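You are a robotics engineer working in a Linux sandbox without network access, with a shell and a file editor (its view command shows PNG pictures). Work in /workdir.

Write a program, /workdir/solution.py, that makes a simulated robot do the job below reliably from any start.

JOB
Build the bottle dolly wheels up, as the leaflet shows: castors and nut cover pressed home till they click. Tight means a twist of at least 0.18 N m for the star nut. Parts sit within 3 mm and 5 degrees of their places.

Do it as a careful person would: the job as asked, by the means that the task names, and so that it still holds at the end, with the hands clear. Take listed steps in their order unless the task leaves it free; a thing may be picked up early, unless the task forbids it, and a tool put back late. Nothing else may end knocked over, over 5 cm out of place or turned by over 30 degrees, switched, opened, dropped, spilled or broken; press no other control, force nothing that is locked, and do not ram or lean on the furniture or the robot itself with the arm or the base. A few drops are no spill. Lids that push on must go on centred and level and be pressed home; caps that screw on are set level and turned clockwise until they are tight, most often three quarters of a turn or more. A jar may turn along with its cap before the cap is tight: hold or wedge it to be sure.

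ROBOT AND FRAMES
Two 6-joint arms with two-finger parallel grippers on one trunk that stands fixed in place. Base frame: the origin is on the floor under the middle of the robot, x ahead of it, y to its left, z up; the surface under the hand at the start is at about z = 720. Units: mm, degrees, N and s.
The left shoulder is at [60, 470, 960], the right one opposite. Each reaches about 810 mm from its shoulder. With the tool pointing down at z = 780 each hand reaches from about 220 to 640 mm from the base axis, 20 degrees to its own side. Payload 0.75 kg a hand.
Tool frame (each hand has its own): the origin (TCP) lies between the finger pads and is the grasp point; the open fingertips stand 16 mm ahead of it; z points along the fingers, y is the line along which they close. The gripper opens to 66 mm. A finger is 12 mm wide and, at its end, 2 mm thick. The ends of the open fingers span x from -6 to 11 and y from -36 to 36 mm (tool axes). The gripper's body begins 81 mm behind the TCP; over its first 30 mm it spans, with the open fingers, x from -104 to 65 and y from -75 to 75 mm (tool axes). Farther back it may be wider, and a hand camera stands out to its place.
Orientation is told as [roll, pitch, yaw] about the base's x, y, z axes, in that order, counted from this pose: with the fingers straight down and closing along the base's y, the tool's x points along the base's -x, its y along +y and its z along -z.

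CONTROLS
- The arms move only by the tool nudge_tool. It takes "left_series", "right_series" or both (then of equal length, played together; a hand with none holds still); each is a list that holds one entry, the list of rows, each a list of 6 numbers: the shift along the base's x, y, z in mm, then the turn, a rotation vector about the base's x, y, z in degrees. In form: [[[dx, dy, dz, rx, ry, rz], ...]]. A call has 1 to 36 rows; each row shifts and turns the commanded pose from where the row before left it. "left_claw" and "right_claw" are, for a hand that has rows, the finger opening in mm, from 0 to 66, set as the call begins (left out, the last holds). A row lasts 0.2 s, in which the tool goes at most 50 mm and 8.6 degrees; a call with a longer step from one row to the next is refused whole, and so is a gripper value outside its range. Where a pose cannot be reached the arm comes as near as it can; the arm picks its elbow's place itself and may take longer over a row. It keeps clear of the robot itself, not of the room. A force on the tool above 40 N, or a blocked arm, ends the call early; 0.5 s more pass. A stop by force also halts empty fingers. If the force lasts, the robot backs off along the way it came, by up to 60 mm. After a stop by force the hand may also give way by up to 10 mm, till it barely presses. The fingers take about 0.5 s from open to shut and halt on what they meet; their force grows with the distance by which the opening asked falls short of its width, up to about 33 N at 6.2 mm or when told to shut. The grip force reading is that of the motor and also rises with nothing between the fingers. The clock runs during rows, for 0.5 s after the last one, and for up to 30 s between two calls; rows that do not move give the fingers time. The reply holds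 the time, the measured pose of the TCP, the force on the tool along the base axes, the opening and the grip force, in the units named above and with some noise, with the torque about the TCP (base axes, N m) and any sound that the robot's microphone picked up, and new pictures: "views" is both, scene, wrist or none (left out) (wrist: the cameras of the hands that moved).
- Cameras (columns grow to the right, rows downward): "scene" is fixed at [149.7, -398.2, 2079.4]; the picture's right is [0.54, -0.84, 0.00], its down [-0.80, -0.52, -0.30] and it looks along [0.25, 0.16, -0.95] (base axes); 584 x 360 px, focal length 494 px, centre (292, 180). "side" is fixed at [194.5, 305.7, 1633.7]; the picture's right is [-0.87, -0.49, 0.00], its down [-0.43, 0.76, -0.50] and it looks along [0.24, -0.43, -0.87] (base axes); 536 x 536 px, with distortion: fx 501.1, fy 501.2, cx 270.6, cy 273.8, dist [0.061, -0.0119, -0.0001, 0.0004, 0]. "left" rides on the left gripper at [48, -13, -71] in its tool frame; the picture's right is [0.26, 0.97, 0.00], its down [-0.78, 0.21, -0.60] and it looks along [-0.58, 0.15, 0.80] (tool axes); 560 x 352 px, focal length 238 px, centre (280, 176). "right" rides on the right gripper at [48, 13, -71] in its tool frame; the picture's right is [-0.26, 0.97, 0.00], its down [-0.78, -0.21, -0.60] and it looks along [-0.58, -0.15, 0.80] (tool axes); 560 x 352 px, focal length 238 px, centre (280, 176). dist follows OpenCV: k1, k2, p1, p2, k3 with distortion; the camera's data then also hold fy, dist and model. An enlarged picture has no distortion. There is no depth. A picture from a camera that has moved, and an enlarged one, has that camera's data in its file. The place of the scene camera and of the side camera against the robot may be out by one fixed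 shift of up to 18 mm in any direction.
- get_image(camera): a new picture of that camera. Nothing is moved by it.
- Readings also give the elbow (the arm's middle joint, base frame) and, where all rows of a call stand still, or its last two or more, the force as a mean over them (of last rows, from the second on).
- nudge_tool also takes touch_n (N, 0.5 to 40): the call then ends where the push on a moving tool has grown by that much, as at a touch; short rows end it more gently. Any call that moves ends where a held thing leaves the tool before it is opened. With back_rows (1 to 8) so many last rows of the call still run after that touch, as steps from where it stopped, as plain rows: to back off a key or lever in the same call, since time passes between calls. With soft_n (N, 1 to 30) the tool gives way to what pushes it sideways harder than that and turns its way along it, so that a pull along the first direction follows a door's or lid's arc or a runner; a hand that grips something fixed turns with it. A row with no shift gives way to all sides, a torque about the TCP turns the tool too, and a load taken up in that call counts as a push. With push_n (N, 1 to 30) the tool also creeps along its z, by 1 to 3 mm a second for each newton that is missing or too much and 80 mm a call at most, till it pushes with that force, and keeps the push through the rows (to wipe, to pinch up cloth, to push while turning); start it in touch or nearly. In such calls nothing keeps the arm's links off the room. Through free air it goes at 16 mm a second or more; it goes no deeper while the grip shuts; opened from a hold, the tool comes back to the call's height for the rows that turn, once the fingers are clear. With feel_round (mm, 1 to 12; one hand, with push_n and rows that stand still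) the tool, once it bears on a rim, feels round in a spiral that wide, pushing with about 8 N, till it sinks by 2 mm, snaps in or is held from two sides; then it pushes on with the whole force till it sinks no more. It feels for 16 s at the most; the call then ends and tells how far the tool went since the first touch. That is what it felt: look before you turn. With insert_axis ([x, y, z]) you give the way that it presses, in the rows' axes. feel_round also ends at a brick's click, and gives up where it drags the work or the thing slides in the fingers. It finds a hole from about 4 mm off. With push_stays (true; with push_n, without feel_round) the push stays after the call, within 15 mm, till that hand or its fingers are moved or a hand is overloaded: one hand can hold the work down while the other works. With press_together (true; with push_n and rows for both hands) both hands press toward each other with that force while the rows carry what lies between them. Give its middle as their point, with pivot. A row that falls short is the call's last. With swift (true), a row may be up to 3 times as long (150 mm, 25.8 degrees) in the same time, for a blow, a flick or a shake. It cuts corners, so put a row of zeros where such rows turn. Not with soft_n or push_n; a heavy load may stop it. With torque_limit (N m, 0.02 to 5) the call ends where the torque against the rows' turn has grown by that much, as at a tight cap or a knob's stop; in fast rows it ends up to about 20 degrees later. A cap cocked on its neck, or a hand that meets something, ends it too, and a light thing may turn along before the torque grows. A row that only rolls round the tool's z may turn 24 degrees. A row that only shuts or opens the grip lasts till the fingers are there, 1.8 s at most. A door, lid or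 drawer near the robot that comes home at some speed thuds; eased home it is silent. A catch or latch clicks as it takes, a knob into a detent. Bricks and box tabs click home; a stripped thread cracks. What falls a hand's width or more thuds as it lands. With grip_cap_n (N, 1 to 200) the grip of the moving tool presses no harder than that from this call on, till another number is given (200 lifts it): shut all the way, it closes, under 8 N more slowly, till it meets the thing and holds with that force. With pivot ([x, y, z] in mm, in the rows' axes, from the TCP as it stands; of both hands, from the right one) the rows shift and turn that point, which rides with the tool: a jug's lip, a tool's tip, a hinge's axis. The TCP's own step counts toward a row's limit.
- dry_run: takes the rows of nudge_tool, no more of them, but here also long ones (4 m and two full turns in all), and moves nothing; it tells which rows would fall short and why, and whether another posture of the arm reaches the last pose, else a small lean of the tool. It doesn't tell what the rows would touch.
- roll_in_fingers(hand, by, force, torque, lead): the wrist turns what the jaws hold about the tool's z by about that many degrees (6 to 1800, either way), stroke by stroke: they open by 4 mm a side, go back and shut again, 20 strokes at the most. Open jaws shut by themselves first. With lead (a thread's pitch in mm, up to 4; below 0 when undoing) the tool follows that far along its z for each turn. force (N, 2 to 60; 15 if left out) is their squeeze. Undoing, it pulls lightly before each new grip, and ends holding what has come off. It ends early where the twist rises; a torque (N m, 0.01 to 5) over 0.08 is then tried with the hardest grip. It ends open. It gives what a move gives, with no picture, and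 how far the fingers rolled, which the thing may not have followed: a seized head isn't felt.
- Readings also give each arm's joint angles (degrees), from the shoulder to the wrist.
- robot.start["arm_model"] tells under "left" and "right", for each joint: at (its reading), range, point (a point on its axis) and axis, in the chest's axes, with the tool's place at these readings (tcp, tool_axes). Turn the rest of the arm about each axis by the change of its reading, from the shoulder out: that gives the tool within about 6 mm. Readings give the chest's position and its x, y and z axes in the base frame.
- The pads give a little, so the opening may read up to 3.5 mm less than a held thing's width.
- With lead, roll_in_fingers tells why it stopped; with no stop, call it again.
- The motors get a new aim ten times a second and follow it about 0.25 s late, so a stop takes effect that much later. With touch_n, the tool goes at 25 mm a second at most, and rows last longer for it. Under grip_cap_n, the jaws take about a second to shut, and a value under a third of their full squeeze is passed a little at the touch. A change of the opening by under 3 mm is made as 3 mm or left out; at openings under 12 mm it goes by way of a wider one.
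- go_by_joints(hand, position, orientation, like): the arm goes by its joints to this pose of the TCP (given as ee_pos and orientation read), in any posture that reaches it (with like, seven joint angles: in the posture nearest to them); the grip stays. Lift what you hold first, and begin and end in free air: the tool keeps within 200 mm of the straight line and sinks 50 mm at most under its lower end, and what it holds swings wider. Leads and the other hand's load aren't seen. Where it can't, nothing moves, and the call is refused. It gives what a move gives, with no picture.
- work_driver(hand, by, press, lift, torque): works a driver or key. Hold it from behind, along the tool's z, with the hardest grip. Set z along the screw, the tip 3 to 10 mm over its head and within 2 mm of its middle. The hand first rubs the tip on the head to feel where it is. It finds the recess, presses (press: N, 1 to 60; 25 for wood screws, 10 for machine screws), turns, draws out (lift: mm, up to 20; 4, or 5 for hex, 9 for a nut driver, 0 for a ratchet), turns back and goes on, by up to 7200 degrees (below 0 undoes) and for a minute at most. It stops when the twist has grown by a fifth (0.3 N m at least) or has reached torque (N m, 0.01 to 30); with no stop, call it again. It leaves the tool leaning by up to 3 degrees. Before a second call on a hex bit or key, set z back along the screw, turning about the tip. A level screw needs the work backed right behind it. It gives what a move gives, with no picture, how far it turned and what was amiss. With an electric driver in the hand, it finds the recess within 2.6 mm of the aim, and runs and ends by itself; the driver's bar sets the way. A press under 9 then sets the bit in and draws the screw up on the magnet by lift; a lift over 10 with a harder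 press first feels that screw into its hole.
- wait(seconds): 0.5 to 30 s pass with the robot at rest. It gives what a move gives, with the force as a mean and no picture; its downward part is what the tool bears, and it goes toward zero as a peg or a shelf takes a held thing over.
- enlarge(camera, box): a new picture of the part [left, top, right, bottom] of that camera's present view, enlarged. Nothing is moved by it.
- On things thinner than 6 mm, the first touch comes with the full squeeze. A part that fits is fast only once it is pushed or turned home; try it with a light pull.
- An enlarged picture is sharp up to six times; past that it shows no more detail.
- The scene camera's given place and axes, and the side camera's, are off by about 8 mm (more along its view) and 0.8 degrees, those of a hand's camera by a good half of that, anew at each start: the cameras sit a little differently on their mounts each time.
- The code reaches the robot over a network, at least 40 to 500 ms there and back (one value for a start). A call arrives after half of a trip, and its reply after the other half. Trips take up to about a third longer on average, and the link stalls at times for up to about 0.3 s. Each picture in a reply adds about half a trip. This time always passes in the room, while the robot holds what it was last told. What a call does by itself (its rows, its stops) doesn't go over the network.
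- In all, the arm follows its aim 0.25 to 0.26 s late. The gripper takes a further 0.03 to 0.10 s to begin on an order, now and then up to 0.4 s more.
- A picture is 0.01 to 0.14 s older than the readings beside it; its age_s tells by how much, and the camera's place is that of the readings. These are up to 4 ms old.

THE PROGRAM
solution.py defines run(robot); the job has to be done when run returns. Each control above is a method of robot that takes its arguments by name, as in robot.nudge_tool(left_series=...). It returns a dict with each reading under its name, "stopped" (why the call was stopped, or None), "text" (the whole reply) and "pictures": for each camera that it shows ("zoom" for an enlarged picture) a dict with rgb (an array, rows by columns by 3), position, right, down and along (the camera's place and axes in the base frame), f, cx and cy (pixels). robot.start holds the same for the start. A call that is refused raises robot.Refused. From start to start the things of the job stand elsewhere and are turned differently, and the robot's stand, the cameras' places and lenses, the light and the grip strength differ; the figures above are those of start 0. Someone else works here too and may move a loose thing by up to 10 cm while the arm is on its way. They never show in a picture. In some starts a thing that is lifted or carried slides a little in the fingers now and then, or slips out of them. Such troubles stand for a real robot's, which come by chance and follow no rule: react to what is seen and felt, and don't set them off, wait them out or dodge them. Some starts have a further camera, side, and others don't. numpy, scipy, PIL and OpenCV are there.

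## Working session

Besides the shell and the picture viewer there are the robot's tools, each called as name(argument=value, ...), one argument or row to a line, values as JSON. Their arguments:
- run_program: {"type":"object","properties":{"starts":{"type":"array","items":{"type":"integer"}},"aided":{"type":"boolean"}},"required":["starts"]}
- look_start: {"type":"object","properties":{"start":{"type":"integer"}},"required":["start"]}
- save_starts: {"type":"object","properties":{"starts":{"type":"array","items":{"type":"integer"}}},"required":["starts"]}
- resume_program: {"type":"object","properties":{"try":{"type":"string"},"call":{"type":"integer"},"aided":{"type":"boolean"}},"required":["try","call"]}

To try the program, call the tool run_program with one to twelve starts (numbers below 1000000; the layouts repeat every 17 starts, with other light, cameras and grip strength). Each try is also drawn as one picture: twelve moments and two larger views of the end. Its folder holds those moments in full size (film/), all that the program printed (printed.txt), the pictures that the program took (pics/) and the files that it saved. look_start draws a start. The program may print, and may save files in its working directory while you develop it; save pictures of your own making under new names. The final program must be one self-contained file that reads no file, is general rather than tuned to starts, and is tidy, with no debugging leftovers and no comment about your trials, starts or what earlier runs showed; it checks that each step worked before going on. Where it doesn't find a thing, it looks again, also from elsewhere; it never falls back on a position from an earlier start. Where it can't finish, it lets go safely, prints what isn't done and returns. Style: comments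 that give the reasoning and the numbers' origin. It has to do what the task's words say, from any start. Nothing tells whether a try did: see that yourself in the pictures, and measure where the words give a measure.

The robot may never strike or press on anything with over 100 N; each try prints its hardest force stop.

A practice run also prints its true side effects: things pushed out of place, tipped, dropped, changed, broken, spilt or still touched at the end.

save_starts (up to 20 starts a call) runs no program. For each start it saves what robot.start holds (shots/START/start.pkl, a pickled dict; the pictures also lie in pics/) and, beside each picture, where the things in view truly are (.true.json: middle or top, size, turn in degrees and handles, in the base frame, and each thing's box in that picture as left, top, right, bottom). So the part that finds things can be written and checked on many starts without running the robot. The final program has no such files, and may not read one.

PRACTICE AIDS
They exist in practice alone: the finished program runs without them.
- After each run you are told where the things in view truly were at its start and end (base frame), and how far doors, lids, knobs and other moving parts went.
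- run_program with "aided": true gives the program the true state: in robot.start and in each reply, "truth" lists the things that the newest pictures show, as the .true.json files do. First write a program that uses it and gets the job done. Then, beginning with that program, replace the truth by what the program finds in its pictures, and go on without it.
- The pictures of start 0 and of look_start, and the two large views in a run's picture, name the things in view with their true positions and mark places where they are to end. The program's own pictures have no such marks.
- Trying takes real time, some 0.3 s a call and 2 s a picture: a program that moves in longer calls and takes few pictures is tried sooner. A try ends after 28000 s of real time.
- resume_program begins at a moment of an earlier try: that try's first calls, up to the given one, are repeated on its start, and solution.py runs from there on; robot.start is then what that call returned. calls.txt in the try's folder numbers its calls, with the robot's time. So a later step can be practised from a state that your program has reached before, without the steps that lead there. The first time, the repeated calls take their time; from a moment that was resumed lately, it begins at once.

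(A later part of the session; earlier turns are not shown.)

```bash
cd /workdir; cat src/f_bench.py src/g_look.py src/h_calibrate.py
```

```text
# ---------------------------------------------------------------------------------------------
# The bench: what is known to be where, and moving the hands among it.
# ---------------------------------------------------------------------------------------------

PARKED = {'left': np.array([40.0, -25, 115, 0, 80, 0]), 'right': np.array([-40.0, -25, 115, 0, 80, 0])}
ROOM = 20.0  # kept free in travel, where the hand lags and cuts corners


class Thing:
    def __init__(self, kind, where):
        self.kind, self.shape, self.pose = kind, kind.shape, where

    @property
    def centre(self):
        return place(self.pose, self.shape.centre)

    @property
    def tilt(self):
        return angle_between(self.pose[:3, 2], UP)

    def surround(self, reach):
        """Points that span the thing and this much round it."""
        corners = box((-reach, reach), (-reach, reach), (0,))
        return (place(self.pose, self.shape.hull)[:, None] + corners).reshape(-1, 3)


def travel_time(a, b):
    """Roughly, in seconds: the wrist turns by 42 degrees a second, the big joints by 25."""
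    return np.max(np.abs(a - b) / [25, 25, 30, 42, 42, 42], -1)


class Bench:
    def __init__(self, robot):
        self.robot = robot
        self.left, self.right = Hand(robot, 'left'), Hand(robot, 'right')
        self.things = []
        self.wall = None
        # Until the parts are known, the hands keep above the tallest: a castor in its block.
        self.floor = TABLE + 78

    def other(self, hand):
        return self.left if hand is self.right else self.right

    def all(self, kind):
        return [thing for thing in self.things if thing.kind is kind]

    def obstacles(self, hand, ignore=()):
        other = self.other(hand)
        fixed = [(ROBOT_DECK, pose())] + ([] if self.wall is None else [(WALL, self.wall)])
        return ([(t.shape, t.pose) for t in self.things if t is not hand.load and t not in ignore]
                + fixed + other.fingers() + other.body(other.q))

    def gap(self, parts, obstacles, limit=ROOM):
        """The least distance of these (shape, pose) pairs from the table and the obstacles."""
        points = np.vstack([place(where, shape.skin) for shape, where in parts])
        limit = min(limit, points[:, 2].min() - self.floor)
        for shape, where in obstacles:
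            if any(np.linalg.norm(place(at, part.centre) - place(where, shape.centre))
                   < part.radius + shape.radius + limit for part, at in parts):
                limit = shape.distance(place(inv(where), points), limit)
        return limit

    def room(self, hand, q, opening=None, ignore=(), loaded=True):
        tool = hand.tool_at(q)
        parts = hand.fingers(tool, opening) + hand.body(q)
        if loaded and hand.load:
            parts.append((hand.load.shape, tool @ hand.hold))
        return self.gap(parts, self.obstacles(hand, ignore))

    def passes(self, hand, stops, opening):
        """Whether the way through these postures has full room, except near its tight ends."""
        path = np.vstack([np.linspace(a, b, int(travel_time(a, b) * 10) + 2)[1:] for a, b in zip(stops, stops[1:])])
        tips = hand.tool_at(path)[:, :3, 3]
        needed = np.full(len(path), ROOM - 0.1)
        for end in (stops[0], stops[-1]):
            away = np.linalg.norm(tips - hand.tool_at(end)[:3, 3], axis=1)
            needed = np.minimum(needed, self.room(hand, end, opening) - 2 + 0.2 * away)
        return all(self.room(hand, q, opening) >= least for q, least in zip(path, needed))

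    def detours(self, hand, goal):
        def raised(q, height):
            tool = hand.tool_at(q)
            inward = unit((SHOULDERS[hand.side] - tool[:3, 3]) * [1, 1, 0])
            ways = [shifted(tool, height * (UP + share * inward)) for share in (0, 0.3, 0.7)]
            return [hand.joints(way) for way in ways if np.isfinite(hand.strain(way))][:1]

        yield []
        for height in (30, 70, 130, 200):
            up, down = raised(hand.q, height), raised(goal, height)
            yield from (up, down, up + down)
        yield raised(hand.q, 100) + [PARKED[hand.side]] + raised(goal, 100)

    def go(self, hand, goal, rest=0, opening=None):
        """Takes a hand to a posture by the shortest way that is free."""
        widest = max(hand.width, opening or 0)
        for stops in self.detours(hand, goal):
            if self.passes(hand, [hand.q, *stops, goal], widest):
                return hand.follow([*stops, goal], rest=rest, opening=opening)
        raise Setback(f'the {hand.side} hand has no free way')

    def park(self, *hands):
        for hand in hands:
            if travel_time(hand.q, PARKED[hand.side]) > 0.2:
                self.go(hand, PARKED[hand.side])


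# ---------------------------------------------------------------------------------------------
# Looking for things: first with the scene camera, then closely with a hand's.
# ---------------------------------------------------------------------------------------------

# The tool's turns that are tried for a look. What lies ahead on the tool's axis shows between the
# fingertips.
VIEW_AXES = np.array([rz(yaw) @ ry(lean) @ rx(roll) @ DOWN_AXES for yaw in range(-180, 180, 15)
                      for lean in range(-48, 37, 12) for roll in range(-30, 31, 15)])
# Doubts about a pose, along and about the base's axes: of a thing that may lie anyhow, of one that
# stands flat, and of one that stands flat and is seen from too far to tell its height.
LOOSE, STANDING, DISTANT = (10, 10, 6, 10, 10, 15), (10, 10, 3, 1, 1, 15), (10, 10, 0.3, 0.05, 0.05, 15)
# Squares (x, y, reach) that cover the table as far as the hands can get.
FIELD = [(x, y, 135) for y in (-530, -260, 10, 280) for x in (340, 610)]


def convincing(sighting):
    """Right fits bear out over 60 % of the edges, wrong ones about 40 %."""
    return sighting.edges > 0.55 and sighting.colour > 0.5 and sighting.seen > 0.3


class Lookout(Bench):
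    def __init__(self, robot):
        super().__init__(robot)
        self.scene = camera_pose(robot.start['pictures']['scene'])

    def overhead(self, points):
        """A picture from the scene camera, enlarged about these points."""
        data = enlarged(self.robot, 'scene', self.robot.start['pictures']['scene'], self.scene, points)
        hands = [part for hand in (self.left, self.right) for part in hand.body(hand.q) + hand.fingers()]
        return Picture(data, self.scene, hands + [(ROBOT_DECK, pose())])

    def in_the_way(self, picture, centre, radius, subject=None):
        """The known things that may hide some of a ball from the camera."""
        ray = unit(picture.pose[:3, 3] - centre)
        return [(t.shape, t.pose) for t in self.things if t is not subject
                and np.linalg.norm(np.cross(t.centre - centre, ray)) < t.shape.radius + radius]

    def vacant(self, shape, where, subject=None):
        """Whether a shape could be there, without being in a known thing."""
        core = place(where, thinned(shape.skin, 200))
        return all(np.mean(t.shape.depth(place(inv(t.pose), core)) > -3) < 0.4
                   for t in self.things if t is not subject and t.kind not in (TRAY, RACK)
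                   and np.linalg.norm(t.centre - place(where, shape.centre)) < t.shape.radius + 10)

    def examine(self, picture, shape, guesses, spread, subject=None, capture=4.0):
        """The best fit from some guessed poses."""
        best = Sighting(pose())
        for where in guesses:
            view = picture.behind(self.in_the_way(picture, place(where, shape.centre), shape.radius, subject))
            sighting = fit(view, shape, where, spread, capture=capture)
            if sighting.score > best.score and sighting.seen > 0.3 and self.vacant(shape, sighting.pose, subject):
                best = sighting
        return best

    def doubt(self, picture, kind, stances):
        if kind is CASTOR or any(s[2, 2] < 0.99 for s in stances):
            return LOOSE
        return DISTANT if picture.pose is self.scene else STANDING

    def identify(self, picture, thing, reach, stances):
        """Searches round a thing's place for it, in all these stances."""
        guesses = []
        for _, where in sweep(picture, thing.shape, stances, thing.centre, reach, 3)[:200]:
            apart = (offset(where, guess, thing.shape.centre) for guess in guesses)
            if (len(guesses) < 8 and all(np.linalg.norm(a / [6, 6, 6, 20, 20, 20]) > 1 for a in apart)
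                    and self.vacant(thing.shape, where, thing)):
                guesses.append(where)
        return self.examine(picture, thing.shape, guesses, self.doubt(picture, thing.kind, stances), thing)

    def spot(self, eye, kind, stances, square, wanted):
        """Up to so many new things of a kind in a square (x, y, reach), in pictures from an eye.
        A wide picture only proposes places; a close picture of each decides."""
        centre, reach = np.array([*square[:2], TABLE + 20]), square[2]
        around = reach + kind.shape.radius
        picture = eye(centre + box((-around, around), (-around, around), (0,)))
        found, tried = [], []
        few = stances if len(stances) < 200 else stances[:24] + stances[24::5]
        for score, where in sweep(picture, kind.shape, few, centre, reach, wanted + 3):
            thing = Thing(kind, where)
            if score < 0.4 or len(found) == wanted or len(tried) == wanted + 3:
                break
            if (thing.centre[0] > 205 and all(np.linalg.norm(thing.centre - t) > 25 for t in tried)
                    and self.vacant(kind.shape, where)):
                tried.append(thing.centre)
                sighting = self.identify(eye(thing.surround(30)), thing, 25, stances)
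                if convincing(sighting):
                    thing.pose = sighting.pose
                    found.append(thing)
                    self.things.append(thing)
        return found

    def locate(self, hand, thing, thorough=False):
        """Corrects a thing's pose from where the hand is, and returns whether it was found. It
        is expected at its last place, but someone may have moved it by up to 10 cm."""
        kind, picture = thing.kind, hand.picture(thing.surround(15))
        spread = LOOSE if thing.tilt > 5 else self.doubt(picture, kind, kind.usual)
        best = self.examine(picture, thing.shape, [thing.pose], spread, thing)
        for reach in (20, 110):
            if convincing(best) and not (thorough and reach == 20):
                break
            picture = picture if reach == 20 else hand.picture(thing.surround(reach))
            stances = kind.usual + kind.rare * (thorough and reach == 20)
            best = max(best, self.identify(picture, thing, reach, stances), key=lambda s: s.score)
        if convincing(best):
            thing.pose = kind.nearest_twin(best.pose, thing.pose)
        return convincing(best)

    def locate_neighbours(self, hand, thing):
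        """Corrects the poses of what the fingers have to miss when they go for a thing."""
        picture = hand.picture(thing.surround(70))
        for other in self.things:
            if other is not thing and other.shape.distance(place(inv(other.pose), [thing.centre]), 70) < 70:
                tray = other.kind in (TRAY, RACK)
                view = picture.behind(self.in_the_way(picture, other.centre, other.shape.radius, other))
                sighting = fit(view, other.shape, other.pose, (3, 3, 1, 0.2, 0.2, 1) if tray else (3,) * 6)
                if convincing(sighting) or tray and sighting.edges > 0.5 and sighting.seen > 0.15:
                    other.pose = sighting.pose

    def inspect(self, hand, thing, thorough=False):
        """Goes to look at a thing, if need be from two sides, and returns whether it was found."""
        first = None
        for _ in range(2):
            self.view(hand, thing.centre, 60 + 0.7 * thing.shape.radius, first)
            if self.locate(hand, thing, thorough):
                self.locate_neighbours(hand, thing)
                return True
            first = hand.q
        return False

    def nearer_hand(self, point):
        return self.left if point[1] > 0 else self.right

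    def search(self, kind, wanted, likely):
        """Looks for things of a kind till so many are known: in the likely squares and then all
        over the table, with the scene camera and then with the hands' cameras."""
        everywhere = sorted(FIELD, key=lambda square: np.hypot(*np.subtract(square[:2], likely[0][:2])))
        for by_hand, squares, stances in ((False, likely, kind.usual), (True, likely, kind.usual + kind.rare),
                                          (False, everywhere, kind.usual + kind.rare),
                                          (True, everywhere, kind.usual + kind.rare)):
            for square in squares:
                missing = wanted - len(self.all(kind))
                if missing <= 0:
                    return
                hand = self.nearer_hand(square)
                if by_hand:
                    self.park(self.other(hand))
                    try:
                        self.view(hand, np.array([*square[:2], TABLE]), 220)
                    except Setback:
                        continue
                else:
                    self.park(self.left, self.right)
                self.spot(hand.picture if by_hand else self.overhead, kind, stances, square, missing)
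        if len(self.all(kind)) < wanted:
            raise Setback(f'a {kind.name} is nowhere in sight')

    def viewpoints(self, hand, point, back):
        """Postures for a look at a point from about back mm ahead of the fingers, the best first:
        steep, unstrained, near at hand, and with nothing in the line of sight."""
        backs = np.repeat([back, 1.5 * back, 2.2 * back], len(VIEW_AXES))
        axes = np.tile(VIEW_AXES, (3, 1, 1))
        tools = pose(point - backs[:, None] * axes[:, :, 2], axes)
        postures, eyes = hand.joints(tools), (tools @ hand.mount)[:, :3, 3]
        costs = (hand.strain(tools) + (angle_between(eyes - point, UP) / 25) ** 2
                 + 0.4 * travel_time(postures, hand.q) + 3 * (backs / back - 1))
        for k in np.argsort(costs)[:min(300, np.isfinite(costs).sum())]:
            if self.room(hand, postures[k], 66) >= ROOM:
                yield postures[k]

    def view(self, hand, point, back, unlike=None):
        """Takes a hand where it sees a point, from another side than from the posture unlike."""
        for q in self.viewpoints(hand, point, back):
            if unlike is None or angle_between(*((hand.tool_at(p) @ hand.mount)[:3, 3] - point for p in (q, unlike))) > 20:
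                return self.go(hand, q, 2, None if hand.load else 66)
        raise Setback(f'the {hand.side} hand cannot get a view')


# ---------------------------------------------------------------------------------------------
# Calibration. The joints read up to 4 degrees wrong, each by a constant amount, and the cameras
# sit a few mm off. Both follow from looking at the hub from several postures.
# ---------------------------------------------------------------------------------------------

class Calibration:
    """Unknown are six joint offsets, the camera's shift and turn on its mount, and the hub's
    x, y, z and yaw."""

    DOUBT = np.array([2.5] * 6 + [5] * 3 + [0.5] * 3 + [200, 200, 1, 60])
    NOISE = np.repeat([0.3, 0.1], 3)  # what this model leaves unexplained in a sighting

    def __init__(self, hand, hub):
        self.hand = hand
        self.prior = np.r_[np.zeros(12), hub[:2, 3], TABLE, heading(hub[:3, 0])]
        self.guess, self.covariance = self.prior, np.diag(self.DOUBT ** 2)
        self.reads, self.seen, self.weights, self.misfit = [], [], [], 0.0

    @property
    def hub(self):
        return pose(self.guess[12:15], rz(self.guess[15]))

    def mount(self, guess):
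        return self.hand.given_mount @ pose(guess[6:9], rot(guess[9:12]))

    def misses(self, guess, reads, seen):
        hubs = forward(self.hand.side, reads + guess[:6]) @ self.mount(guess) @ seen
        return np.c_[(hubs[:, :3, :3] - np.eye(3)) @ HUB.shape.centre + hubs[:, :3, 3] - guess[12:15],
                     rotvec(hubs[:, :3, :3] @ rz(-guess[15]))]

    def add(self, picture, sighting):
        self.reads.append(self.hand.q)
        self.seen.append(inv(picture.pose) @ HUB.nearest_twin(sighting.pose, self.hub))
        covariance = np.linalg.inv(sighting.information) + np.diag(self.NOISE ** 2)
        self.weights.append(np.linalg.cholesky(np.linalg.inv(covariance)).T)
        reads, seen, weights = np.array(self.reads), np.array(self.seen), np.array(self.weights)
        result = least_squares(lambda guess: np.r_[(weights @ self.misses(guess, reads, seen)[..., None]).ravel(),
                                                   (guess - self.prior) / self.DOUBT], self.guess)
        self.guess, self.covariance = result.x, np.linalg.inv(result.jac.T @ result.jac)
        self.misfit = np.sqrt(np.mean(result.fun ** 2))
        self.hand.offsets, self.hand.mount = self.guess[:6].copy(), self.mount(self.guess)

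    def telling_postures(self):
        """Postures that look at the hub, in the order of how much they would tell for their time."""
        axes = np.tile(VIEW_AXES, (3, 1, 1))
        backs = np.repeat([105, 150, 210], len(VIEW_AXES))
        tools = pose(place(self.hub, HUB.shape.centre) - backs[:, None] * axes[:, :, 2], axes)
        # The first looks keep higher, as the hand may yet be 40 mm lower than it reads.
        lowest = TABLE + (150 if len(self.reads) < 3 else 118)
        tools = tools[(self.hand.strain(tools) < 0.5) & (tools[:, 2, 3] > lowest)]
        reads, seen = self.hand.joints(tools), inv(tools @ self.hand.mount) @ self.hub
        slopes = np.stack([self.misses(self.guess + 0.01 * step, reads, seen) for step in np.eye(16)], -1)
        slopes = (slopes - self.misses(self.guess, reads, seen)[..., None]) / 0.01 / (2 * self.NOISE[:, None])
        gain = np.linalg.slogdet(np.eye(6) + slopes @ self.covariance @ np.swapaxes(slopes, 1, 2))[1]
        slant = angle_between((tools @ self.hand.mount)[:, :3, 3] - self.hub[:3, 3], UP)
        cost = 0.25 * travel_time(reads, self.hand.q) + (np.maximum(slant - 25, 0) / 15) ** 2 + 2 * strain(reads)
        return reads[np.argsort(cost - gain)]


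class Surveyor(Lookout):
    def spot_hub(self):
        """The hub's pose as the scene camera sees it, with the hands out of its way."""
        self.park(self.left, self.right)
        squares = [(*hub.centre[:2], 20) for hub in self.all(HUB)] + [(430, -40, 240), (430, -40, 400)]
        self.things = [thing for thing in self.things if thing.kind is not HUB]
        for square in squares:
            for hub in self.spot(self.overhead, HUB, HUB.usual, square, 1):
                return hub.pose
        raise Setback('the hub is not in sight')

    def sight_hub(self, hand, calibration):
        hub, = self.all(HUB)
        hub.pose = calibration.hub
        for reach, slack in ((20, 0), (45, 28), (150, 42))[len(calibration.reads) < 3:]:
            picture = hand.picture(hub.surround(reach))
            guesses = [found for height in range(-slack, slack + 1, 14) for found in sweep(
                picture, HUB.shape, [shifted(s, height * UP) for s in HUB.usual], hub.centre, reach, 1)[:2]]
            guesses = [where for _, where in sorted(guesses, key=lambda found: -found[0])[:3]]
            sighting = self.examine(picture, HUB.shape, guesses, (30, 30, 30, 8, 8, 8), hub, 6)
            if convincing(sighting):
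                return calibration.add(picture, sighting)

    def calibrate(self, hand):
        """Calibrates a hand, and makes it agree with the scene camera about the hub. The first
        hand then sets the scene camera's place, and the scene camera that of the second."""
        before = self.spot_hub()
        if self.wall is None:
            self.wall = pose([before[0, 3] + 150, -250, TABLE])
        hand.offsets, hand.base, hand.mount = np.zeros(6), np.zeros(3), hand.given_mount
        calibration, visited = Calibration(hand, before), []
        while len(calibration.reads) < 9 and len(visited) < 14 and calibration.misfit < 4:
            fresh = (q for q in calibration.telling_postures()[:400] if all(travel_time(q, v) > 0.3 for v in visited))
            goal = next((q for q in fresh if self.room(hand, q, 66) >= ROOM), None)
            if goal is None:
                break
            visited.append(goal)
            self.go(hand, goal, 3, 66)
            self.sight_hub(hand, calibration)
        after = HUB.nearest_twin(self.spot_hub(), calibration.hub)
        if np.linalg.norm(after[:2, 3] - before[:2, 3]) > 3:
            raise Setback('the hub was moved while the hand looked at it')
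        if len(calibration.reads) < 6 or calibration.misfit > 2.5:
            raise Setback(f'the looks of the {hand.side} hand at the hub do not agree')
        twist = wrap(heading(after[:3, 0]) - heading(calibration.hub[:3, 0]))
        hand.offsets[0] += twist
        seen = turned(calibration.hub, twist * UP, SHOULDERS[hand.side])
        if hand is self.right:
            self.scene = shifted(self.scene, seen[:3, 3] - after[:3, 3])
            self.all(HUB)[0].pose = seen
        else:
            hand.base = (after[:3, 3] - seen[:3, 3]) * [1, 1, 0]
```

```bash
cd /workdir; cat src/i_handle.py src/j_job.py; for f in hooks build m1 sub fits off plan; do echo "#### $f"; cat dev/$f.py; done
```

```text
# ---------------------------------------------------------------------------------------------
# Picking up and putting down.
# ---------------------------------------------------------------------------------------------

class Grips:
    """Ways to hold a part: the tool's poses in the part's frame and what each costs, with the
    part's width between the fingers and their opening on the way there."""

    def __init__(self, girth, opening, choices):
        self.girth, self.opening = girth, opening
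        self.tools, self.costs = (np.array(column) for column in zip(*choices))


def from_above(point, turn, lean=0, roll=0):
    """With lean below 0 the fingers point away from the camera's side."""
    return pose(point, rz(turn) @ ry(lean) @ rx(roll) @ DOWN_AXES)


def by_the_middle(height, turns, leans):
    return [(from_above((0, 0, height + abs(lean) / 12), turn, lean), (lean / 15) ** 2)
            for turn in turns for lean in leans]


# The fingertips stand 16 mm ahead of the tool's point; the heights leave them about 2 mm clear.
BY_STUD = Grips(13, 40, by_the_middle(45, range(0, 360, 15), range(-40, 41, 8)))
BY_BOSS = Grips(37.4, 56, by_the_middle(22, range(0, 360, 15), (-10, -5, 0, 5, 10)))
BY_HOLLOWS = Grips(38, 60, by_the_middle(20, range(0, 360, 60), (0,)))
BY_RIM = Grips(28, 48, by_the_middle(18, range(0, 360, 15), (0,)))
BY_SIDES = Grips(30, 44, [(from_above((x, 0, 23), 180, lean), (lean / 20) ** 2 + abs(x - 5) / 40)
                          for x in (5, 20) for lean in range(-30, 11, 5)])
# Leaning across an arm holds it by its edges, which will do for carrying it.
ANYHOW = Grips(30, 48, [(from_above((x, 0, 23 + 0.3 * abs(roll)), turn, lean, roll),
                         (lean / 25) ** 2 + (roll / 10) ** 2 + abs(x) / 25)
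                        for x in (-25, 0, 25) for turn in (0, 180) for lean in range(-40, 41, 10)
                        for roll in range(-30, 31, 6)])
BY_EARS = Grips(27.8, 48, [(from_above((4, 0, 43), turn, lean), (lean / 15) ** 2)
                           for turn in (0, 180) for lean in range(-40, 41, 5)])


def backed(tool, distance):
    return tool @ pose([0, 0, -distance])


class Handler(Surveyor):
    def clear_at(self, hand, tool, openings, ignore=(), extra=()):
        """The room for the gripper at a pose and on its way in."""
        obstacles = self.obstacles(hand, ignore) + list(extra)
        return min(self.gap(hand.fingers(backed(tool, back), opening) + hand.body(hand.joints(backed(tool, back))),
                            obstacles, 6) for back, opening in itertools.product((0, 15, 35), openings))

    def choose(self, hand, thing, grips, targets=None):
        """The best of these grips on a thing, and the best of the targets (poses for the thing)
        with it, as (cost, tool in the thing's frame, target); None if there is none."""
        tools = thing.pose @ grips.tools
        costs = (grips.costs + hand.strain(tools) + hand.strain(backed(tools, 55))
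                 + 0.1 * travel_time(hand.joints(tools), hand.q) + (angle_between(tools[:, :3, 2], -UP) / 45) ** 4)
        if targets is not None:
            ends = np.array(targets)[None] @ grips.tools[:, None]
            later = (hand.strain(ends) + hand.strain(shifted(ends, 50 * UP))
                     + 0.1 * travel_time(hand.joints(ends), hand.joints(tools)[:, None]))
            costs = costs + later.min(1)
        best = None
        for k in np.argsort(costs)[:min(150, np.isfinite(costs).sum())]:
            if best and costs[k] > best[0]:
                break
            room = min(self.clear_at(hand, tools[k], [grips.opening]),
                       self.clear_at(hand, tools[k], [grips.girth], [thing]))
            target = None
            if room > 1 and targets is not None:
                usable = np.argsort(later[k])[:min(6, np.isfinite(later[k]).sum())]
                target = next((targets[j] for j in usable
                               if self.clear_at(hand, ends[k, j], [grips.girth + 12], [thing]) > 1), None)
                room = -1 if target is None else room
            cost = costs[k] + (4 - min(room, 4)) ** 2 / 3
            if room > 1 and (best is None or cost < best[0]):
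                best = cost, grips.tools[k], target
        return best

    def reach_for(self, hand, thing, grips, grip):
        """Brings the open fingers round a thing, after a last look at it from just before."""
        skin = place(inv(grip), thing.shape.skin)
        mouth = 20 - skin[(np.abs(skin[:, :2]) < [14, 40]).all(1), 2].min()
        self.go(hand, hand.joints(backed(thing.pose @ grip, max(55, mouth + 10))), 2, grips.opening)
        before = thing.pose
        if not self.locate(hand, thing):
            raise Lost(thing)
        if np.linalg.norm(offset(thing.pose, before, grip[:3, 3]) / [6, 6, 6, 8, 8, 8]) > 1:
            raise Setback(f'the {thing.kind.name} was not where it had been')
        tool = thing.pose @ grip
        hand.follow(hand.straight(backed(tool, mouth + 4)), pace=20)
        hand.settle(backed(tool, mouth), within=0.9)
        hand.check(hand.shift(tool[:3, 3] - hand.tool[:3, 3]))
        miss = tool[:3, 3] - hand.tool[:3, 3]
        if np.linalg.norm(miss) > 5:
            hand.shift(-tool[:3, 2] * mouth)
            raise Setback(f'the fingers did not get round the {thing.kind.name}')
        if abs(miss @ tool[:3, 2]) > 1.2:
            hand.check(hand.shift(tool[:3, 2] * (miss @ tool[:3, 2])))

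    def close_on(self, hand, thing, grips):
        hand.grip(0)
        if not -5 < hand.width - grips.girth < 6:
            hand.grip(grips.opening)
            hand.shift(-hand.tool[:3, 2] * 40)
            raise Setback(f'the fingers did not get hold of the {thing.kind.name}')
        hand.load, hand.hold, hand.girth = thing, inv(hand.tool) @ thing.pose, hand.width
        hand.relax()

    def measure_hold(self, hand):
        """Finds how the load sits in the fingers, which shift it as they close and may let it slide."""
        thing, picture = hand.load, hand.picture(hand.load.surround(6))
        sighting = self.examine(picture, thing.shape, [thing.pose], (3, 3, 3, 4, 4, 4), thing, 3)
        if convincing(sighting):
            thing.pose = sighting.pose
            hand.hold = inv(hand.tool) @ thing.pose
        return convincing(sighting)

    def pick(self, hand, thing, grips, grip, lift=45):
        self.reach_for(hand, thing, grips, grip)
        self.close_on(hand, thing, grips)
        hand.follow(hand.straight(shifted(hand.tool, lift * UP), 8), pace=10, rest=1)
        self.measure_hold(hand)

    def let_go(self, hand, back=45):
        hand.relax()
        opening, hand.load = hand.girth + 16, None
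        hand.grip(opening)
        hand.follow(hand.straight(backed(hand.tool, back), 10), pace=15)

    def put_down(self, hand, target):
        """Sets the load on the table or a tray."""
        self.go(hand, hand.joints(shifted(target, 30 * UP) @ inv(hand.hold)))
        hand.follow(hand.straight(shifted(target, 8 * UP) @ inv(hand.hold)), pace=12)
        hand.settle(shifted(target, 5 * UP) @ inv(hand.hold), within=1.5)
        hand.check(hand.shift(UP * (target[2, 3] - hand.load.pose[2, 3] - 3), pace=3))
        thing = hand.load
        self.let_go(hand)
        thing.pose = pose([*thing.pose[:2, 3], target[2, 3]], target[:3, :3])


# ---------------------------------------------------------------------------------------------
# The job, in the leaflet's order.
# ---------------------------------------------------------------------------------------------

SLOTS = [pose(axes=rz(72 * k)) @ pose([ARM_RADIUS, 0, 0]) for k in range(5)]
PARTS = {ARM: 5, PLATE: 1, NUT: 1, COVER: 1, CASTOR: 5}


class Job(Handler):
    def __init__(self, robot):
        super().__init__(robot)
        self.members = [(HUB, pose())]
        self.vacated = []  # places in the tray that arms have left

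    @property
    def dolly(self):
        return next(thing for thing in self.things if thing.kind.name in ('hub', 'dolly'))

    def mounted(self, kind):
        return [at for member, at in self.members if member is kind]

    def take_stock(self):
        """Finds whatever is not yet known, or has been lost."""
        self.search(RACK, 1, [(430, -380, 170)])
        self.search(TRAY, 1, [(430, 230, 170)])
        rack, tray = self.all(RACK)[0], self.all(TRAY)[0]
        for kind, count in PARTS.items():
            if kind is CASTOR:  # fallen castors have rolled round the block
                likely = [(*place(rack.pose, (x, y, 0))[:2], 115) for x in (160, -60) for y in (110, -110)]
            else:
                likely = [(*(tray if kind is ARM else rack).centre[:2], 140)]
            self.search(kind, count - len(self.mounted(kind)), likely)
        # The leaflet stands behind the castor tray and whatever lies beyond it.
        far = max(place(inv(rack.pose) @ t.pose, t.shape.hull)[:, 0].max() for t in [rack] + self.all(CASTOR))
        self.wall, self.floor = rack.pose @ pose([far + 12, 60, 0]), TABLE

    def best_spot(self):
        """Where to build: the right hand must reach the middle upright, to press and turn there;
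        the dolly must be free to turn; and the nearer to the left hand the better."""
        hub = self.dolly.pose[:3, 3]
        spots = box(np.arange(250, 620, 5), np.arange(-220, 150, 5), (TABLE,))
        # The table's edge is not seen, but it is no farther off than the trays' near corners.
        edge = min(place(t.pose, t.shape.hull)[:, 0].min() for t in self.all(TRAY) + self.all(RACK))
        room = np.min([cKDTree(place(t.pose, t.shape.skin)[:, :2]).query(spots[:, :2])[0]
                       for t in self.things if t is not self.dolly], 0) - DOLLY_RADIUS
        right, left = (np.linalg.norm((spots - SHOULDERS[side])[:, :2], axis=1) for side in ('right', 'left'))
        front = max(edge - 10, 235) + ARM_RADIUS + SOCKET_X
        shortfalls = [30 - room, right - 555, front - spots[:, 0], spots[:, 0] - max(hub[0], front) - 10]
        return spots[np.argmin(left + sum(np.maximum(s, 0) ** 2 for s in shortfalls) / 4)]

    def site_hub(self):
        hand, hub, spot = self.right, self.dolly, self.best_spot()
        if np.linalg.norm(spot - hub.pose[:3, 3]) < 12:
            return
        targets = [pose(spot, rz(turn) @ hub.pose[:3, :3]) for turn in range(-60, 61, 15)]
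        _, grip, target = self.choose(hand, hub, BY_STUD, targets)
        self.pick(hand, hub, BY_STUD, grip, 30)
        self.put_down(hand, target)
        if not self.inspect(hand, hub):
            raise Lost(hub)
#### hooks


# ======================= dev hooks =======================
import pickle,time,os,sys
np.set_printoptions(linewidth=200,suppress=True,precision=2)
_LOG=open('dev.log','w'); _S=dict(n=0,t=0,pic=0,truth=None,keep=[])
def L(*a): print('[%d %.0f]'%(_S['n'],_S['t']),*a,file=_LOG,flush=True)
_print=print
def P(*a): _print(*a); L(*a)
class Spy:
    def __init__(s,robot): s._r=robot; s.start=robot.start; s.Refused=robot.Refused
    def __getattr__(s,name):
        f=getattr(s._r,name)
        def g(**kw):
            r=f(**kw); _S['n']+=1; _S['t']=r.get('t',_S['t']); _S['last']=r
            _S['z']=_S.get('z',0)+(name=='enlarge')
            if name not in('enlarge','get_image'):
                side='left' if 'left_series' in kw or kw.get('hand')=='left' else 'right'
                extra={k:v for k,v in kw.items() if not k.endswith('series')}
                rows=np.array(kw.get(side+'_series',[[[0]*6]])[0])
                snd=[l for l in r.get('text','').split('\n') if 'sound' in l.lower() or 'heard' in l.lower()]
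                L('  ',name[:5],side[0],len(rows),rows.sum(0).round(1),extra or '','->',r.get(side+'_ee_pos'),'F',r.get(side+'_wrist_force'),'M',r.get(side+'_moment'),'w',r.get(side+'_grip_width'),r.get('stopped') or '',*snd)
            return r
        return g
def draw(pic,shape,T,col=(255,0,0),im=None):
    if im is None: im=pic.rgb.copy()
    i=shape.visible_edges(place(inv(T),pic.pose[:3,3])); Q=place(T,shape.points[i])
    for u,ok in zip(pic.project(Q),pic.shows(Q)):
        if abs(u).max()<5000 and ok: cv2.circle(im,tuple(np.round(u*16).astype(int)),9,col,-1,cv2.LINE_AA,4)
    return im
def shot(pic,shape,s,tag):
    os.makedirs('fits',exist_ok=True); _S['pic']+=1
    im=draw(pic,shape,s.pose); txt='%d %s e%.2f c%.2f s%.2f'%(_S['n'],tag,s.edges,s.colour,s.seen)
    cv2.putText(im,txt,(4,22),0,0.75,(0,0,0),4);cv2.putText(im,txt,(4,22),0,0.75,(255,255,0),2)
    cv2.imwrite('fits/%03d_%s.jpg'%(_S['pic'],tag.replace(' ','_')),im[...,::-1])
    L('fit#%d'%_S['pic'],tag,'e%.2f c%.2f s%.2f'%(s.edges,s.colour,s.seen),place(s.pose,shape.centre).round(1),'yaw %.1f tilt %.1f'%(heading(s.pose[:3,0]),angle_between(s.pose[:3,2],UP)),'px/mm %.1f'%pic.scale(place(s.pose,shape.centre)))
KINDS={k.name:k for k in list(globals().values()) if isinstance(k,Kind)}
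def _name(shape): return next((k.name.split()[-1] for k in KINDS.values() if k.shape is shape),'dolly')
_ex=Lookout.examine
def _examine(self,picture,shape,*a,**k):
    s=_ex(self,picture,shape,*a,**k); shot(picture,shape,s,_name(shape)); return s
Lookout.examine=_examine
_pi=Picture.__init__
def _pinit(self,data,camera,blockers=()):
    _pi(self,data,camera,blockers); self.call=_S['n']
    with open('cams.pkl','ab') as f: pickle.dump((_S['n'],_S.get('z',0),camera,[(FINGERS.index(s),w) for s,w in blockers if s in FINGERS]),f)
Picture.__init__=_pinit
_ca=Calibration.add
def _cadd(self,*a):
    _ca(self,*a)
    if len(self.reads)>=9: L('cal',self.guess,'sd',np.sqrt(np.diag(self.covariance)),'misfit %.2f'%self.misfit)
Calibration.add=_cadd
class _Pk(pickle.Pickler):
    def persistent_id(s,o):
        if isinstance(o,Spy): return 'robot'
        if isinstance(o,Kind) and o.name in KINDS: return 'K'+o.name
        if isinstance(o,Shape): return next(('S'+k.name for k in KINDS.values() if k.shape is o),None)
        if isinstance(o,type) and o.__name__ in globals() and globals()[o.__name__] is o and o.__module__==Spy.__module__: return 'C'+o.__name__
def checkpoint(job,tag):
    with open('ck_%d.pkl'%_S['n'],'wb') as f: _Pk(f).dump((job,{k:_S[k] for k in('n','t','pic')}))
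    L('CHECKPOINT',tag,_S['n'])
def restore(robot,path):
    class U(pickle.Unpickler):
        def persistent_load(s,i): return robot if i=='robot' else KINDS[i[1:]] if i[0]=='K' else KINDS[i[1:]].shape if i[0]=='S' else globals()[i[1:]]
    job,st=U(open(path,'rb')).load(); _S.update(st)
    for h in(job.left,job.right): h.take(robot.start)
    return job
def truth(robot):
    return robot.get_image(camera='scene').get('truth') or []
#### build
import sys,glob
src=''.join(open(f).read() for f in sorted(glob.glob('/workdir/src/*.py')))
for f in sys.argv[1:]: src+=open(f if '/' in f else f'/workdir/dev/{f}.py').read()
open('/workdir/solution.py','w').write(src); compile(src,'solution.py','exec'); print(src.count('\n'),'lines')
#### m1

def run(robot):
    robot=Spy(robot); b=Job(robot); t0=time.time()
    def tr(f,*a):
        t0=time.time()
        for _ in range(3):
            try: f(*a); break
            except Setback as e: P('setback',e)
        P(f.__name__,_S['t'],'%.0fs'%(time.time()-t0)); checkpoint(b,f.__name__)
    tr(b.calibrate,b.right)
    tr(b.take_stock)
    def insp():
        for c in b.all(CASTOR): P(b.inspect(b.right,c,True),c.centre,c.tilt)
    tr(insp)
    P(b.best_spot())
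    tr(b.site_hub)
    tr(b.calibrate,b.left)
    P(b.left.base,b.dolly.centre)
#### sub
def sub(f,a,b,n=1):
    f='/workdir/src/'+[x for x in __import__('os').listdir('/workdir/src') if x.startswith(f)][0] if '/' not in f else f
    s=open(f).read(); assert s.count(a)==n,(f,a,s.count(a)); open(f,'w').write(s.replace(a,b))
def between(f,a,b,new):
    f='/workdir/src/'+[x for x in __import__('os').listdir('/workdir/src') if x.startswith(f)][0] if '/' not in f else f
    s=open(f).read(); i=s.index(a); j=s.index(b,i) if b else len(s); open(f,'w').write(s[:i]+new+s[j:])
#### fits
import sys,glob,cv2,numpy as np
run=sorted(glob.glob('/workdir/runs/%s*'%sys.argv[1]))[-1]; F=sorted(glob.glob(run+'/fits/*.jpg'))
want=eval(sys.argv[2]) if len(sys.argv)>2 else None
F=[f for f in F if want is None or (want in f if isinstance(want,str) else int(f.split('/')[-1].split('_')[0]) in want)]
cols=int(sys.argv[3]) if len(sys.argv)>3 else 6; W=min(1700//cols,840); H=W*352//560
M=np.zeros(((len(F)+cols-1)//cols*H,cols*W,3),np.uint8)
for k,f in enumerate(F): M[k//cols*H:k//cols*H+H,k%cols*W:k%cols*W+W]=cv2.resize(cv2.imread(f),(W,H),interpolation=cv2.INTER_AREA if W<560 else cv2.INTER_CUBIC)
cv2.imwrite('/workdir/view/a.png',M); print(run,len(F))
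#### off
import os,sys,glob,json
_cwd=os.getcwd(); os.chdir('/tmp')
exec(''.join(open(f).read() for f in sorted(glob.glob('/workdir/src/*.py')))+open('/workdir/dev/hooks.py').read())
os.chdir(_cwd)
def rundir(r): return sorted(glob.glob('/workdir/runs/%s*'%r))[-1]
def zoomdata(r,n):
    d=json.load(open(rundir(r)+'/pics/%03d_zoom.json'%n)); d['rgb']=cv2.imread(rundir(r)+'/pics/%03d_zoom.png'%n)[...,::-1].copy(); return d
def loadck(r,n):
    class U(pickle.Unpickler):
        def persistent_load(s,i): return None if i=='robot' else KINDS[i[1:]] if i[0]=='K' else KINDS[i[1:]].shape if i[0]=='S' else globals()[i[1:]]
    return U(open(rundir(r)+'/ck_%d.pkl'%n,'rb')).load()[0]
def sheet(ims,cols,fn='/workdir/view/a.png',sc=1):
    if sc!=1: ims=[cv2.resize(i,None,fx=sc,fy=sc,interpolation=cv2.INTER_AREA if sc<1 else cv2.INTER_CUBIC) for i in ims]
    H=max(i.shape[0] for i in ims); W=max(i.shape[1] for i in ims)
    M=np.zeros(((len(ims)+cols-1)//cols*H,cols*W,3),np.uint8)
    for k,im in enumerate(ims): M[k//cols*H:k//cols*H+im.shape[0],k%cols*W:k%cols*W+im.shape[1]]=im
    cv2.imwrite(fn,M[...,::-1])
def cams(r):
    out={}
    with open(rundir(r)+'/cams.pkl','rb') as f:
        while True:
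            try: n,z,c,fi=pickle.load(f); out[n]=(z,c,fi)
            except EOFError: return out
def pic_of(r,n):
    C=cams(r); z,c,fi=C[n]; z-=min(v[0] for v in C.values())-1; F=sorted(glob.glob(rundir(r)+'/pics/*_zoom.json'),key=lambda f:int(os.path.basename(f).split('_')[0]))
    f=F[len(F)-len(C)+z-1]
    return Picture(zoomdata(r,int(os.path.basename(f).split('_')[0])),c,[(FINGERS[k],w) for k,w in fi])
def wire(pic,shape,T,im,col=(0,255,0)):
    for u in pic.project(place(T,shape.points[shape.visible_edges(place(inv(T),pic.pose[:3,3]))])):
        if abs(u).max()<5000: cv2.circle(im,tuple(np.round(u*16).astype(int)),12,col,-1,cv2.LINE_AA,4)
    return im
#### plan
import pickle,json,cv2,numpy as np,sys
exec(open('src/a_geom.py').read())
def top(s,cam='scene',k=0.42):
    st=pickle.load(open(f'shots/{s}/start.pkl','rb')); p=st['pictures'][cam]
    C=np.array([p['right'],p['down'],p['along']]).T
    ys=np.arange(560,-700,-1/k); xs=np.arange(860,60,-1/k)
    P=np.stack([*np.meshgrid(xs,ys,indexing='ij'),np.full((len(xs),len(ys)),722.)],-1)
    v=(P-p['position'])@C; u=(v[...,:2]/v[...,2:]*p['f']+[p['cx']-.5,p['cy']-.5]).astype(np.float32)
    im=cv2.remap(p['rgb'],u[...,0],u[...,1],cv2.INTER_CUBIC)
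    f=lambda x,y:(int((560-y)*k),int((860-x)*k))
    for sy in(470,-470): cv2.circle(im,f(60,sy),int(585*k),(0,160,0),1)
    T=json.load(open(f'shots/{s}/pics/000_scene.true.json'))['things']
    for t in T:
        if t['name']=='dolly hub': cv2.circle(im,f(*t['centre'][:2]),int(152*k),(255,0,0),1)
        if t['name']=='castor': cv2.circle(im,f(*t['centre'][:2]),3,(255,0,255) if t['tilt']>0 else (0,255,255),-1)
    cv2.putText(im,str(s),(3,18),0,0.7,(255,0,0),2)
    return im
ims=[top(s) for s in eval(sys.argv[1])]
while len(ims)%3: ims.append(ims[0]*0)
cv2.imwrite('view/a.png',np.vstack([np.hstack(ims[i:i+3]) for i in range(0,len(ims),3)])[...,::-1])
```

View /workdir/start0/pics/000_scene.png

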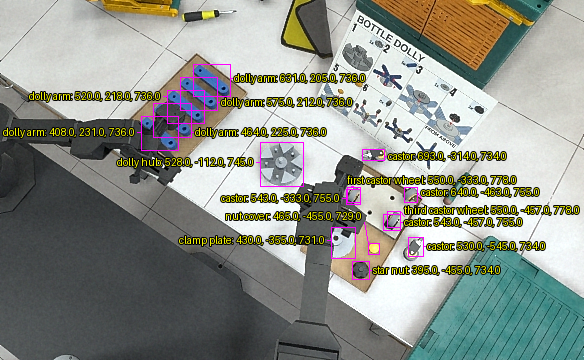

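```bash
cd /workdir; ls runs; ls view; ls runs/001*/pics | head -30; cat runs/013*/dev.log | sed -n 60,140p | cut -c1-220
```

```text
002_start0
004_start14
005_start2
006_start13
006_start2
006_start4
007_start2
007_start7
008_start7
009_start7
010_start0
011_start3
012_start3
013_start3
014_start14
015_start14
a.png
b.png
scenes0.png
scenes1.png
scenes2.png
[64 78]    nudge r 4 [ -7.6  59.8 -24.3  -0.5  -0.2  15.5] {'right_claw': 66.0} -> [563.0, -231.5, 826.5] F [-5.5, -1.7, 2.2] M [-0.03, 0.02, -0.05] w 66.1 
[65 78] fit#39 castor e0.79 c0.94 s1.00 [ 558.7 -218.9  736.5] yaw 136.7 tilt 94.8 px/mm 3.2
[65 78] fit#40 castor e0.79 c0.94 s1.00 [ 558.7 -218.9  736.5] yaw 136.7 tilt 94.6 px/mm 3.2
[66 78] True [ 558.75 -218.95  736.53] 94.6073844020913
[67 81]    nudge r 7 [ -32.9 -204.    23.2   -0.4   -0.   -15.4] {'right_claw': 66.0} -> [531.8, -435.5, 844.8] F [5.2, 0.5, -1.9] M [-0.07, 0.1, 0.02] w 66.1 
[68 81] fit#41 castor e0.79 c0.85 s1.00 [ 531.  -416.9  763.5] yaw 154.2 tilt 7.0 px/mm 4.2
[68 81] fit#42 castor e0.71 c0.78 s1.00 [ 533.3 -417.9  764. ] yaw -24.7 tilt 12.7 px/mm 4.2
[69 81] True [ 531.04 -416.88  763.52] 7.0353166776735065
[70 84]    nudge r 8 [-127.7   88.9  -28.1   -1.6    0.2   45.3] {'right_claw': 66.0} -> [407.4, -346.0, 823.0] F [5.0, 1.2, -2.2] M [-0.01, 0.09, 0.05] w 66.1 
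[71 84] fit#43 castor e0.77 c0.95 s0.99 [ 390.  -333.3  739. ] yaw -34.4 tilt 90.3 px/mm 3.5
[71 84] fit#44 castor e0.77 c0.95 s0.99 [ 390.  -333.3  739. ] yaw -34.4 tilt 90.3 px/mm 3.5
[72 84] True [ 390.01 -333.34  739.01] 90.33215143823806
[72 84] insp 84.0 25s
[72 84] CHECKPOINT insp 72
[72 84] [370. -45. 720.]
[73 88]    nudge r 10 [ -3.8 297.   -2.4  -8.5  -6.3   7.8] {'right_claw': 40.0} -> [399.1, -52.2, 819.8] F [-4.1, -5.5, 1.2] M [0.05, -0.02, 0.08] w 40.0 
[74 88] fit#45 hub e0.68 c0.92 s0.82 [401.7 -59.2 744.1] yaw 23.1 tilt 0.3 px/mm 3.0
[75 89]    nudge r 2 [  3.2  -2.6 -26.6  -0.2   0.2  -0.5]  -> [403.0, -53.4, 795.6] F [-0.8, -1.4, 1.5] M [-0.03, 0.07, 0.04] w 40.0 
[76 91]    nudge r 6 [-0.6  6.4 -0.8  0.8 -0.5  0.7]  -> [405.5, -50.7, 792.3] F [-3.7, -5.6, 1.9] M [0.0, 0.04, 0.0] w 40.0 
[77 92]    nudge r 6 [-2.2 -1.8 -1.1  0.   0.   0. ]  -> [403.5, -51.4, 791.2] F [-4.8, -5.5, 1.2] M [0.01, 0.04, 0.06] w 40.0 
[78 94]    nudge r 5 [ -0.1  -1.  -26.    0.    0.    0. ]  -> [404.7, -49.8, 767.2] F [-0.5, -0.9, 2.1] M [0.0, 0.06, 0.02] w 40.0 
[79 95]    nudge r 2 [ 0.   0.  -1.9  0.   0.   0. ]  -> [405.3, -49.0, 766.9] F [-0.9, -0.6, 1.8] M [0.0, 0.06, 0.0] w 40.0 
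[80 96]    nudge r 1 [0. 0. 0. 0. 0. 0.] {'right_claw': 0.0} -> [405.5, -49.1, 765.8] F [1.4, 0.6, 5.6] M [-0.27, 0.39, 0.05] w 12.5 
[81 97]    nudge r 3 [ 5.8  4.2  7.1  1.  -0.7  0.2]  -> [406.6, -47.9, 767.9] F [-4.2, -5.9, -0.3] M [0.06, -0.06, -0.01] w 12.8 
[82 99]    nudge r 6 [ 2.8  3.3 40.3  0.8 -0.7 -0. ]  -> [406.4, -47.8, 791.5] F [0.5, 1.1, -4.0] M [0.03, 0.0, 0.0] w 12.8 
[83 99] fit#46 hub e0.31 c0.75 s0.45 [403.3 -56.9 763.3] yaw 23.9 tilt 1.2 px/mm 3.3
[84 100]    nudge r 1 [-36.1  13.2   2.5   0.1   0.4  -0.1]  -> [373.1, -31.3, 799.0] F [4.1, 8.2, -3.6] M [-0.08, -0.03, 0.07] w 12.8 
[85 101]    nudge r 4 [ -0.3  -6.4 -36.3  -1.    1.   -0.6]  -> [374.4, -33.9, 780.7] F [-0.5, -0.7, 0.1] M [0.01, -0.03, 0.02] w 12.8 
[86 103]    nudge r 6 [-1.9  4.6 -4.9  0.  -0.   0.7]  -> [373.0, -35.3, 771.1] F [-4.0, -4.7, -1.0] M [-0.06, 0.0, 0.04] w 12.8 
[87 104]    nudge r 4 [ 0.  0. -7.  0.  0.  0.]  -> [374.2, -34.2, 766.9] F [-2.0, -3.8, 2.0] M [-0.2, 0.12, 0.02] w 12.8 
[88 105]    nudge r 2 [ 1.8 -1.6  5.3  0.3  0.1 -0.3]  -> [374.1, -34.1, 766.8] F [1.3, 2.1, 0.8] M [-0.28, 0.12, 0.02] w 12.8 
[89 106]    nudge r 1 [0. 0. 0. 0. 0. 0.] {'right_claw': 28.5} -> [374.4, -34.0, 766.8] F [1.4, 1.8, 0.3] M [-0.03, 0.06, 0.0] w 28.7 
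[90 108]    nudge r 5 [ 1.4  0.7 52.8  0.8 -0.6 -0.1]  -> [372.7, -35.0, 807.9] F [-0.1, 0.6, -3.7] M [0.03, -0.01, -0.03] w 28.7 
[91 109]    nudge r 4 [  7.8 -28.   36.5   8.    8.   -7.7] {'right_claw': 66.0} -> [384.5, -58.7, 850.5] F [5.3, 5.3, -1.0] M [-0.07, 0.02, -0.04] w 65.8 
[92 109] fit#47 hub e0.70 c0.93 s0.87 [374.5 -41.3 744.2] yaw 22.4 tilt 0.2 px/mm 2.8
[93 109] site_hub 109.3 27s
[93 109] CHECKPOINT site_hub 93
[94 114]    nudge r 21 [-128.3 -582.2  197.5  -21.7  -13.7   19. ]  -> [263.8, -639.0, 1062.9] F [2.9, -2.0, 1.1] M [0.06, -0.11, -0.05] w 65.8 
[96 114] fit#48 hub e0.72 c0.99 s1.00 [374.  -41.4 745.2] yaw 22.3 tilt 0.0 px/mm 1.8
[97 120]    nudge l 23 [ 198.7 -582.4 -143.8  -38.2   39.    18.2] {'left_claw': 66.0} -> [458.5, 58.6, 910.3] F [-1.1, 1.0, 0.0] M [0.03, -0.01, -0.07] w 66.1 
[98 120] fit#49 hub e0.82 c0.82 s1.00 [378.2 -32.2 731.2] yaw 20.0 tilt 2.4 px/mm 1.9
[99 128]    nudge l 36 [-228.5  -99.3  -18.7   60.5  -73.5 -259.8] {'left_claw': 66.0} -> [231.4, -39.1, 882.3] F [0.5, -6.9, -1.8] M [0.03, 0.01, 0.07] w 66.1 
[100 130]    nudge l 4 [-8.6 -4.6  4.2  4.4 -2.3 -6.7] {'left_claw': 66.0} -> [222.2, -43.9, 887.0] F [0.5, -3.4, -1.0] M [-0.06, 0.1, -0.02] w 66.1 
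[101 130] fit#50 hub e0.81 c0.81 s0.96 [376.2 -37.  746. ] yaw 21.5 tilt 1.9 px/mm 2.0
[102 135]    nudge l 22 [191.5  44.6 -12.8 -53.6  54.  129.2] {'left_claw': 66.0} -> [409.5, -0.4, 881.0] F [-7.1, 7.5, -0.4] M [-0.02, -0.12, 0.01] w 66.1 
[103 135] fit#51 hub e0.77 c0.76 s0.90 [373.9 -46.4 745.9] yaw 21.6 tilt 1.0 px/mm 2.2
[104 140]    nudge l 19 [-59.4  86.   17.7 -14.4  43.5 115.4] {'left_claw': 66.0} -> [349.7, 83.8, 896.0] F [3.2, -4.0, -1.3] M [-0.03, 0.06, -0.03] w 66.1 
[105 140] fit#52 hub e0.77 c0.90 s0.96 [375.2 -46.8 745.8] yaw 22.2 tilt 0.2 px/mm 2.4
[106 145]    nudge l 21 [ -38.1 -101.3   39.9   43.   -61.1 -110.2] {'left_claw': 66.0} -> [314.4, -14.0, 939.0] F [-3.3, 4.9, -1.8] M [-0.07, 0.02, 0.06] w 66.1 
[107 145] fit#53 hub e0.74 c0.86 s0.90 [373.4 -45.4 745.4] yaw 22.3 tilt 0.2 px/mm 2.6
[108 147]    nudge l 5 [ -4.1 -18.4   4.1  -1.2  -0.3  15.6] {'left_claw': 66.0} -> [310.4, -31.6, 943.5] F [-2.2, 7.2, -0.3] M [-0.01, 0.02, -0.02] w 66.1 
[109 147] fit#54 hub e0.75 c0.89 s0.88 [374.1 -45.4 745. ] yaw 22.4 tilt 0.3 px/mm 2.6
[110 149]    nudge l 5 [ 23.5 -14.1 -55.5  -0.7  -0.1  15.3] {'left_claw': 66.0} -> [328.0, -47.5, 887.8] F [-4.0, 8.1, -0.2] M [-0.04, 0.02, -0.03] w 66.1 
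[111 149] fit#55 hub e0.73 c0.91 s0.89 [374.7 -45.4 745.2] yaw 22.4 tilt 0.3 px/mm 2.7
[112 154]    nudge l 24 [ 59.6 101.8 -27.8 -37.2  66.9 131.5] {'left_claw': 66.0} -> [389.0, 52.8, 852.9] F [4.2, -3.2, -1.5] M [0.04, -0.03, -0.13] w 66.1 
[113 154] fit#56 hub e0.80 c0.91 s0.96 [374.7 -45.3 745.7] yaw 22.6 tilt 0.3 px/mm 2.5
[114 156]    nudge l 5 [ 5.2 38.2 47.  -0.1  0.1  0.8] {'left_claw': 66.0} -> [395.6, 90.5, 901.5] F [3.4, -3.3, -1.6] M [-0.07, -0.06, 0.08] w 66.1 
[115 156] fit#57 hub e0.82 c0.84 s0.97 [374.6 -45.6 745.4] yaw 22.5 tilt 0.2 px/mm 2.3
[115 156] cal [  0.03  -0.32  -0.08  -2.21  -0.34  -2.12   2.82   0.06  -0.91   0.09  -0.16  -0.25 374.38 -45.53 720.04  22.46] sd [ 2.44  0.09  0.08  0.03  0.05  0.5   0.51  0.3   0.38  0.05  0.29  0.39 22.   13.39  0.6
[116 160]    nudge l 17 [-138.8  549.2  148.7   51.1  -31.9  -42.2]  -> [262.8, 638.4, 1063.7] F [2.6, 1.4, 2.0] M [-0.04, -0.07, 0.02] w 66.1 
[118 160] fit#58 hub e0.71 c0.99 s1.00 [374.  -41.4 745.2] yaw 22.4 tilt 0.0 px/mm 1.8
[118 160] calibrate 160.5 50s
[118 160] CHECKPOINT calibrate 118
[118 160] [ 0.46  4.64 -0.  ] [373.98 -41.41 745.18]ls: cannot access 'runs/001*/pics': No such file or directory
```

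```bash
cd /workdir; ls runs/002_start0/pics | head -40; ls runs/002_start0; ls pics | head; ls runs/004*/pics | head -50
```

```text
000_left.json
000_left.png
000_right.json
000_right.png
000_scene.json
000_scene.png
000_side.json
000_side.png
001_zoom.json
001_zoom.png
002_zoom.json
002_zoom.png
003_zoom.json
003_zoom.png
004_zoom.json
004_zoom.png
005_zoom.json
005_zoom.png
006_zoom.json
006_zoom.png
007_zoom.json
007_zoom.png
008_zoom.json
008_zoom.png
009_zoom.json
009_zoom.png
010_zoom.json
010_zoom.png
011_zoom.json
011_zoom.png
calls.txt
film
film.png
pics
printed.txt
solution.py
000_left.json
000_left.png
000_right.json
000_right.png
000_scene.json
000_scene.png
000_side.json
000_side.png
043_left.json
043_left.png
044_zoom.json
044_zoom.png
047_left.json
047_left.png
049_left.json
049_left.png
054_right.json
054_right.png
056_right.json
056_right.png
061_right.json
061_right.png
063_right.json
063_right.png
065_right.json
065_right.png
068_right.json
068_right.png
```

```bash
cd /workdir; python3 - <<'E'
import cv2,glob,numpy as np
F=sorted(glob.glob('runs/002_start0/pics/*_zoom.png'))
ims=[cv2.resize(cv2.imread(f),(420,264)) for f in F]
for i,im in enumerate(ims): cv2.putText(im,str(i+1),(3,20),0,0.7,(0,0,255),2)
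while len(ims)%4: ims.append(ims[0]*0)
cv2.imwrite('view/a.png',np.vstack([np.hstack(ims[i:i+4]) for i in range(0,len(ims),4)]))
E
```

```text
(no output)
```

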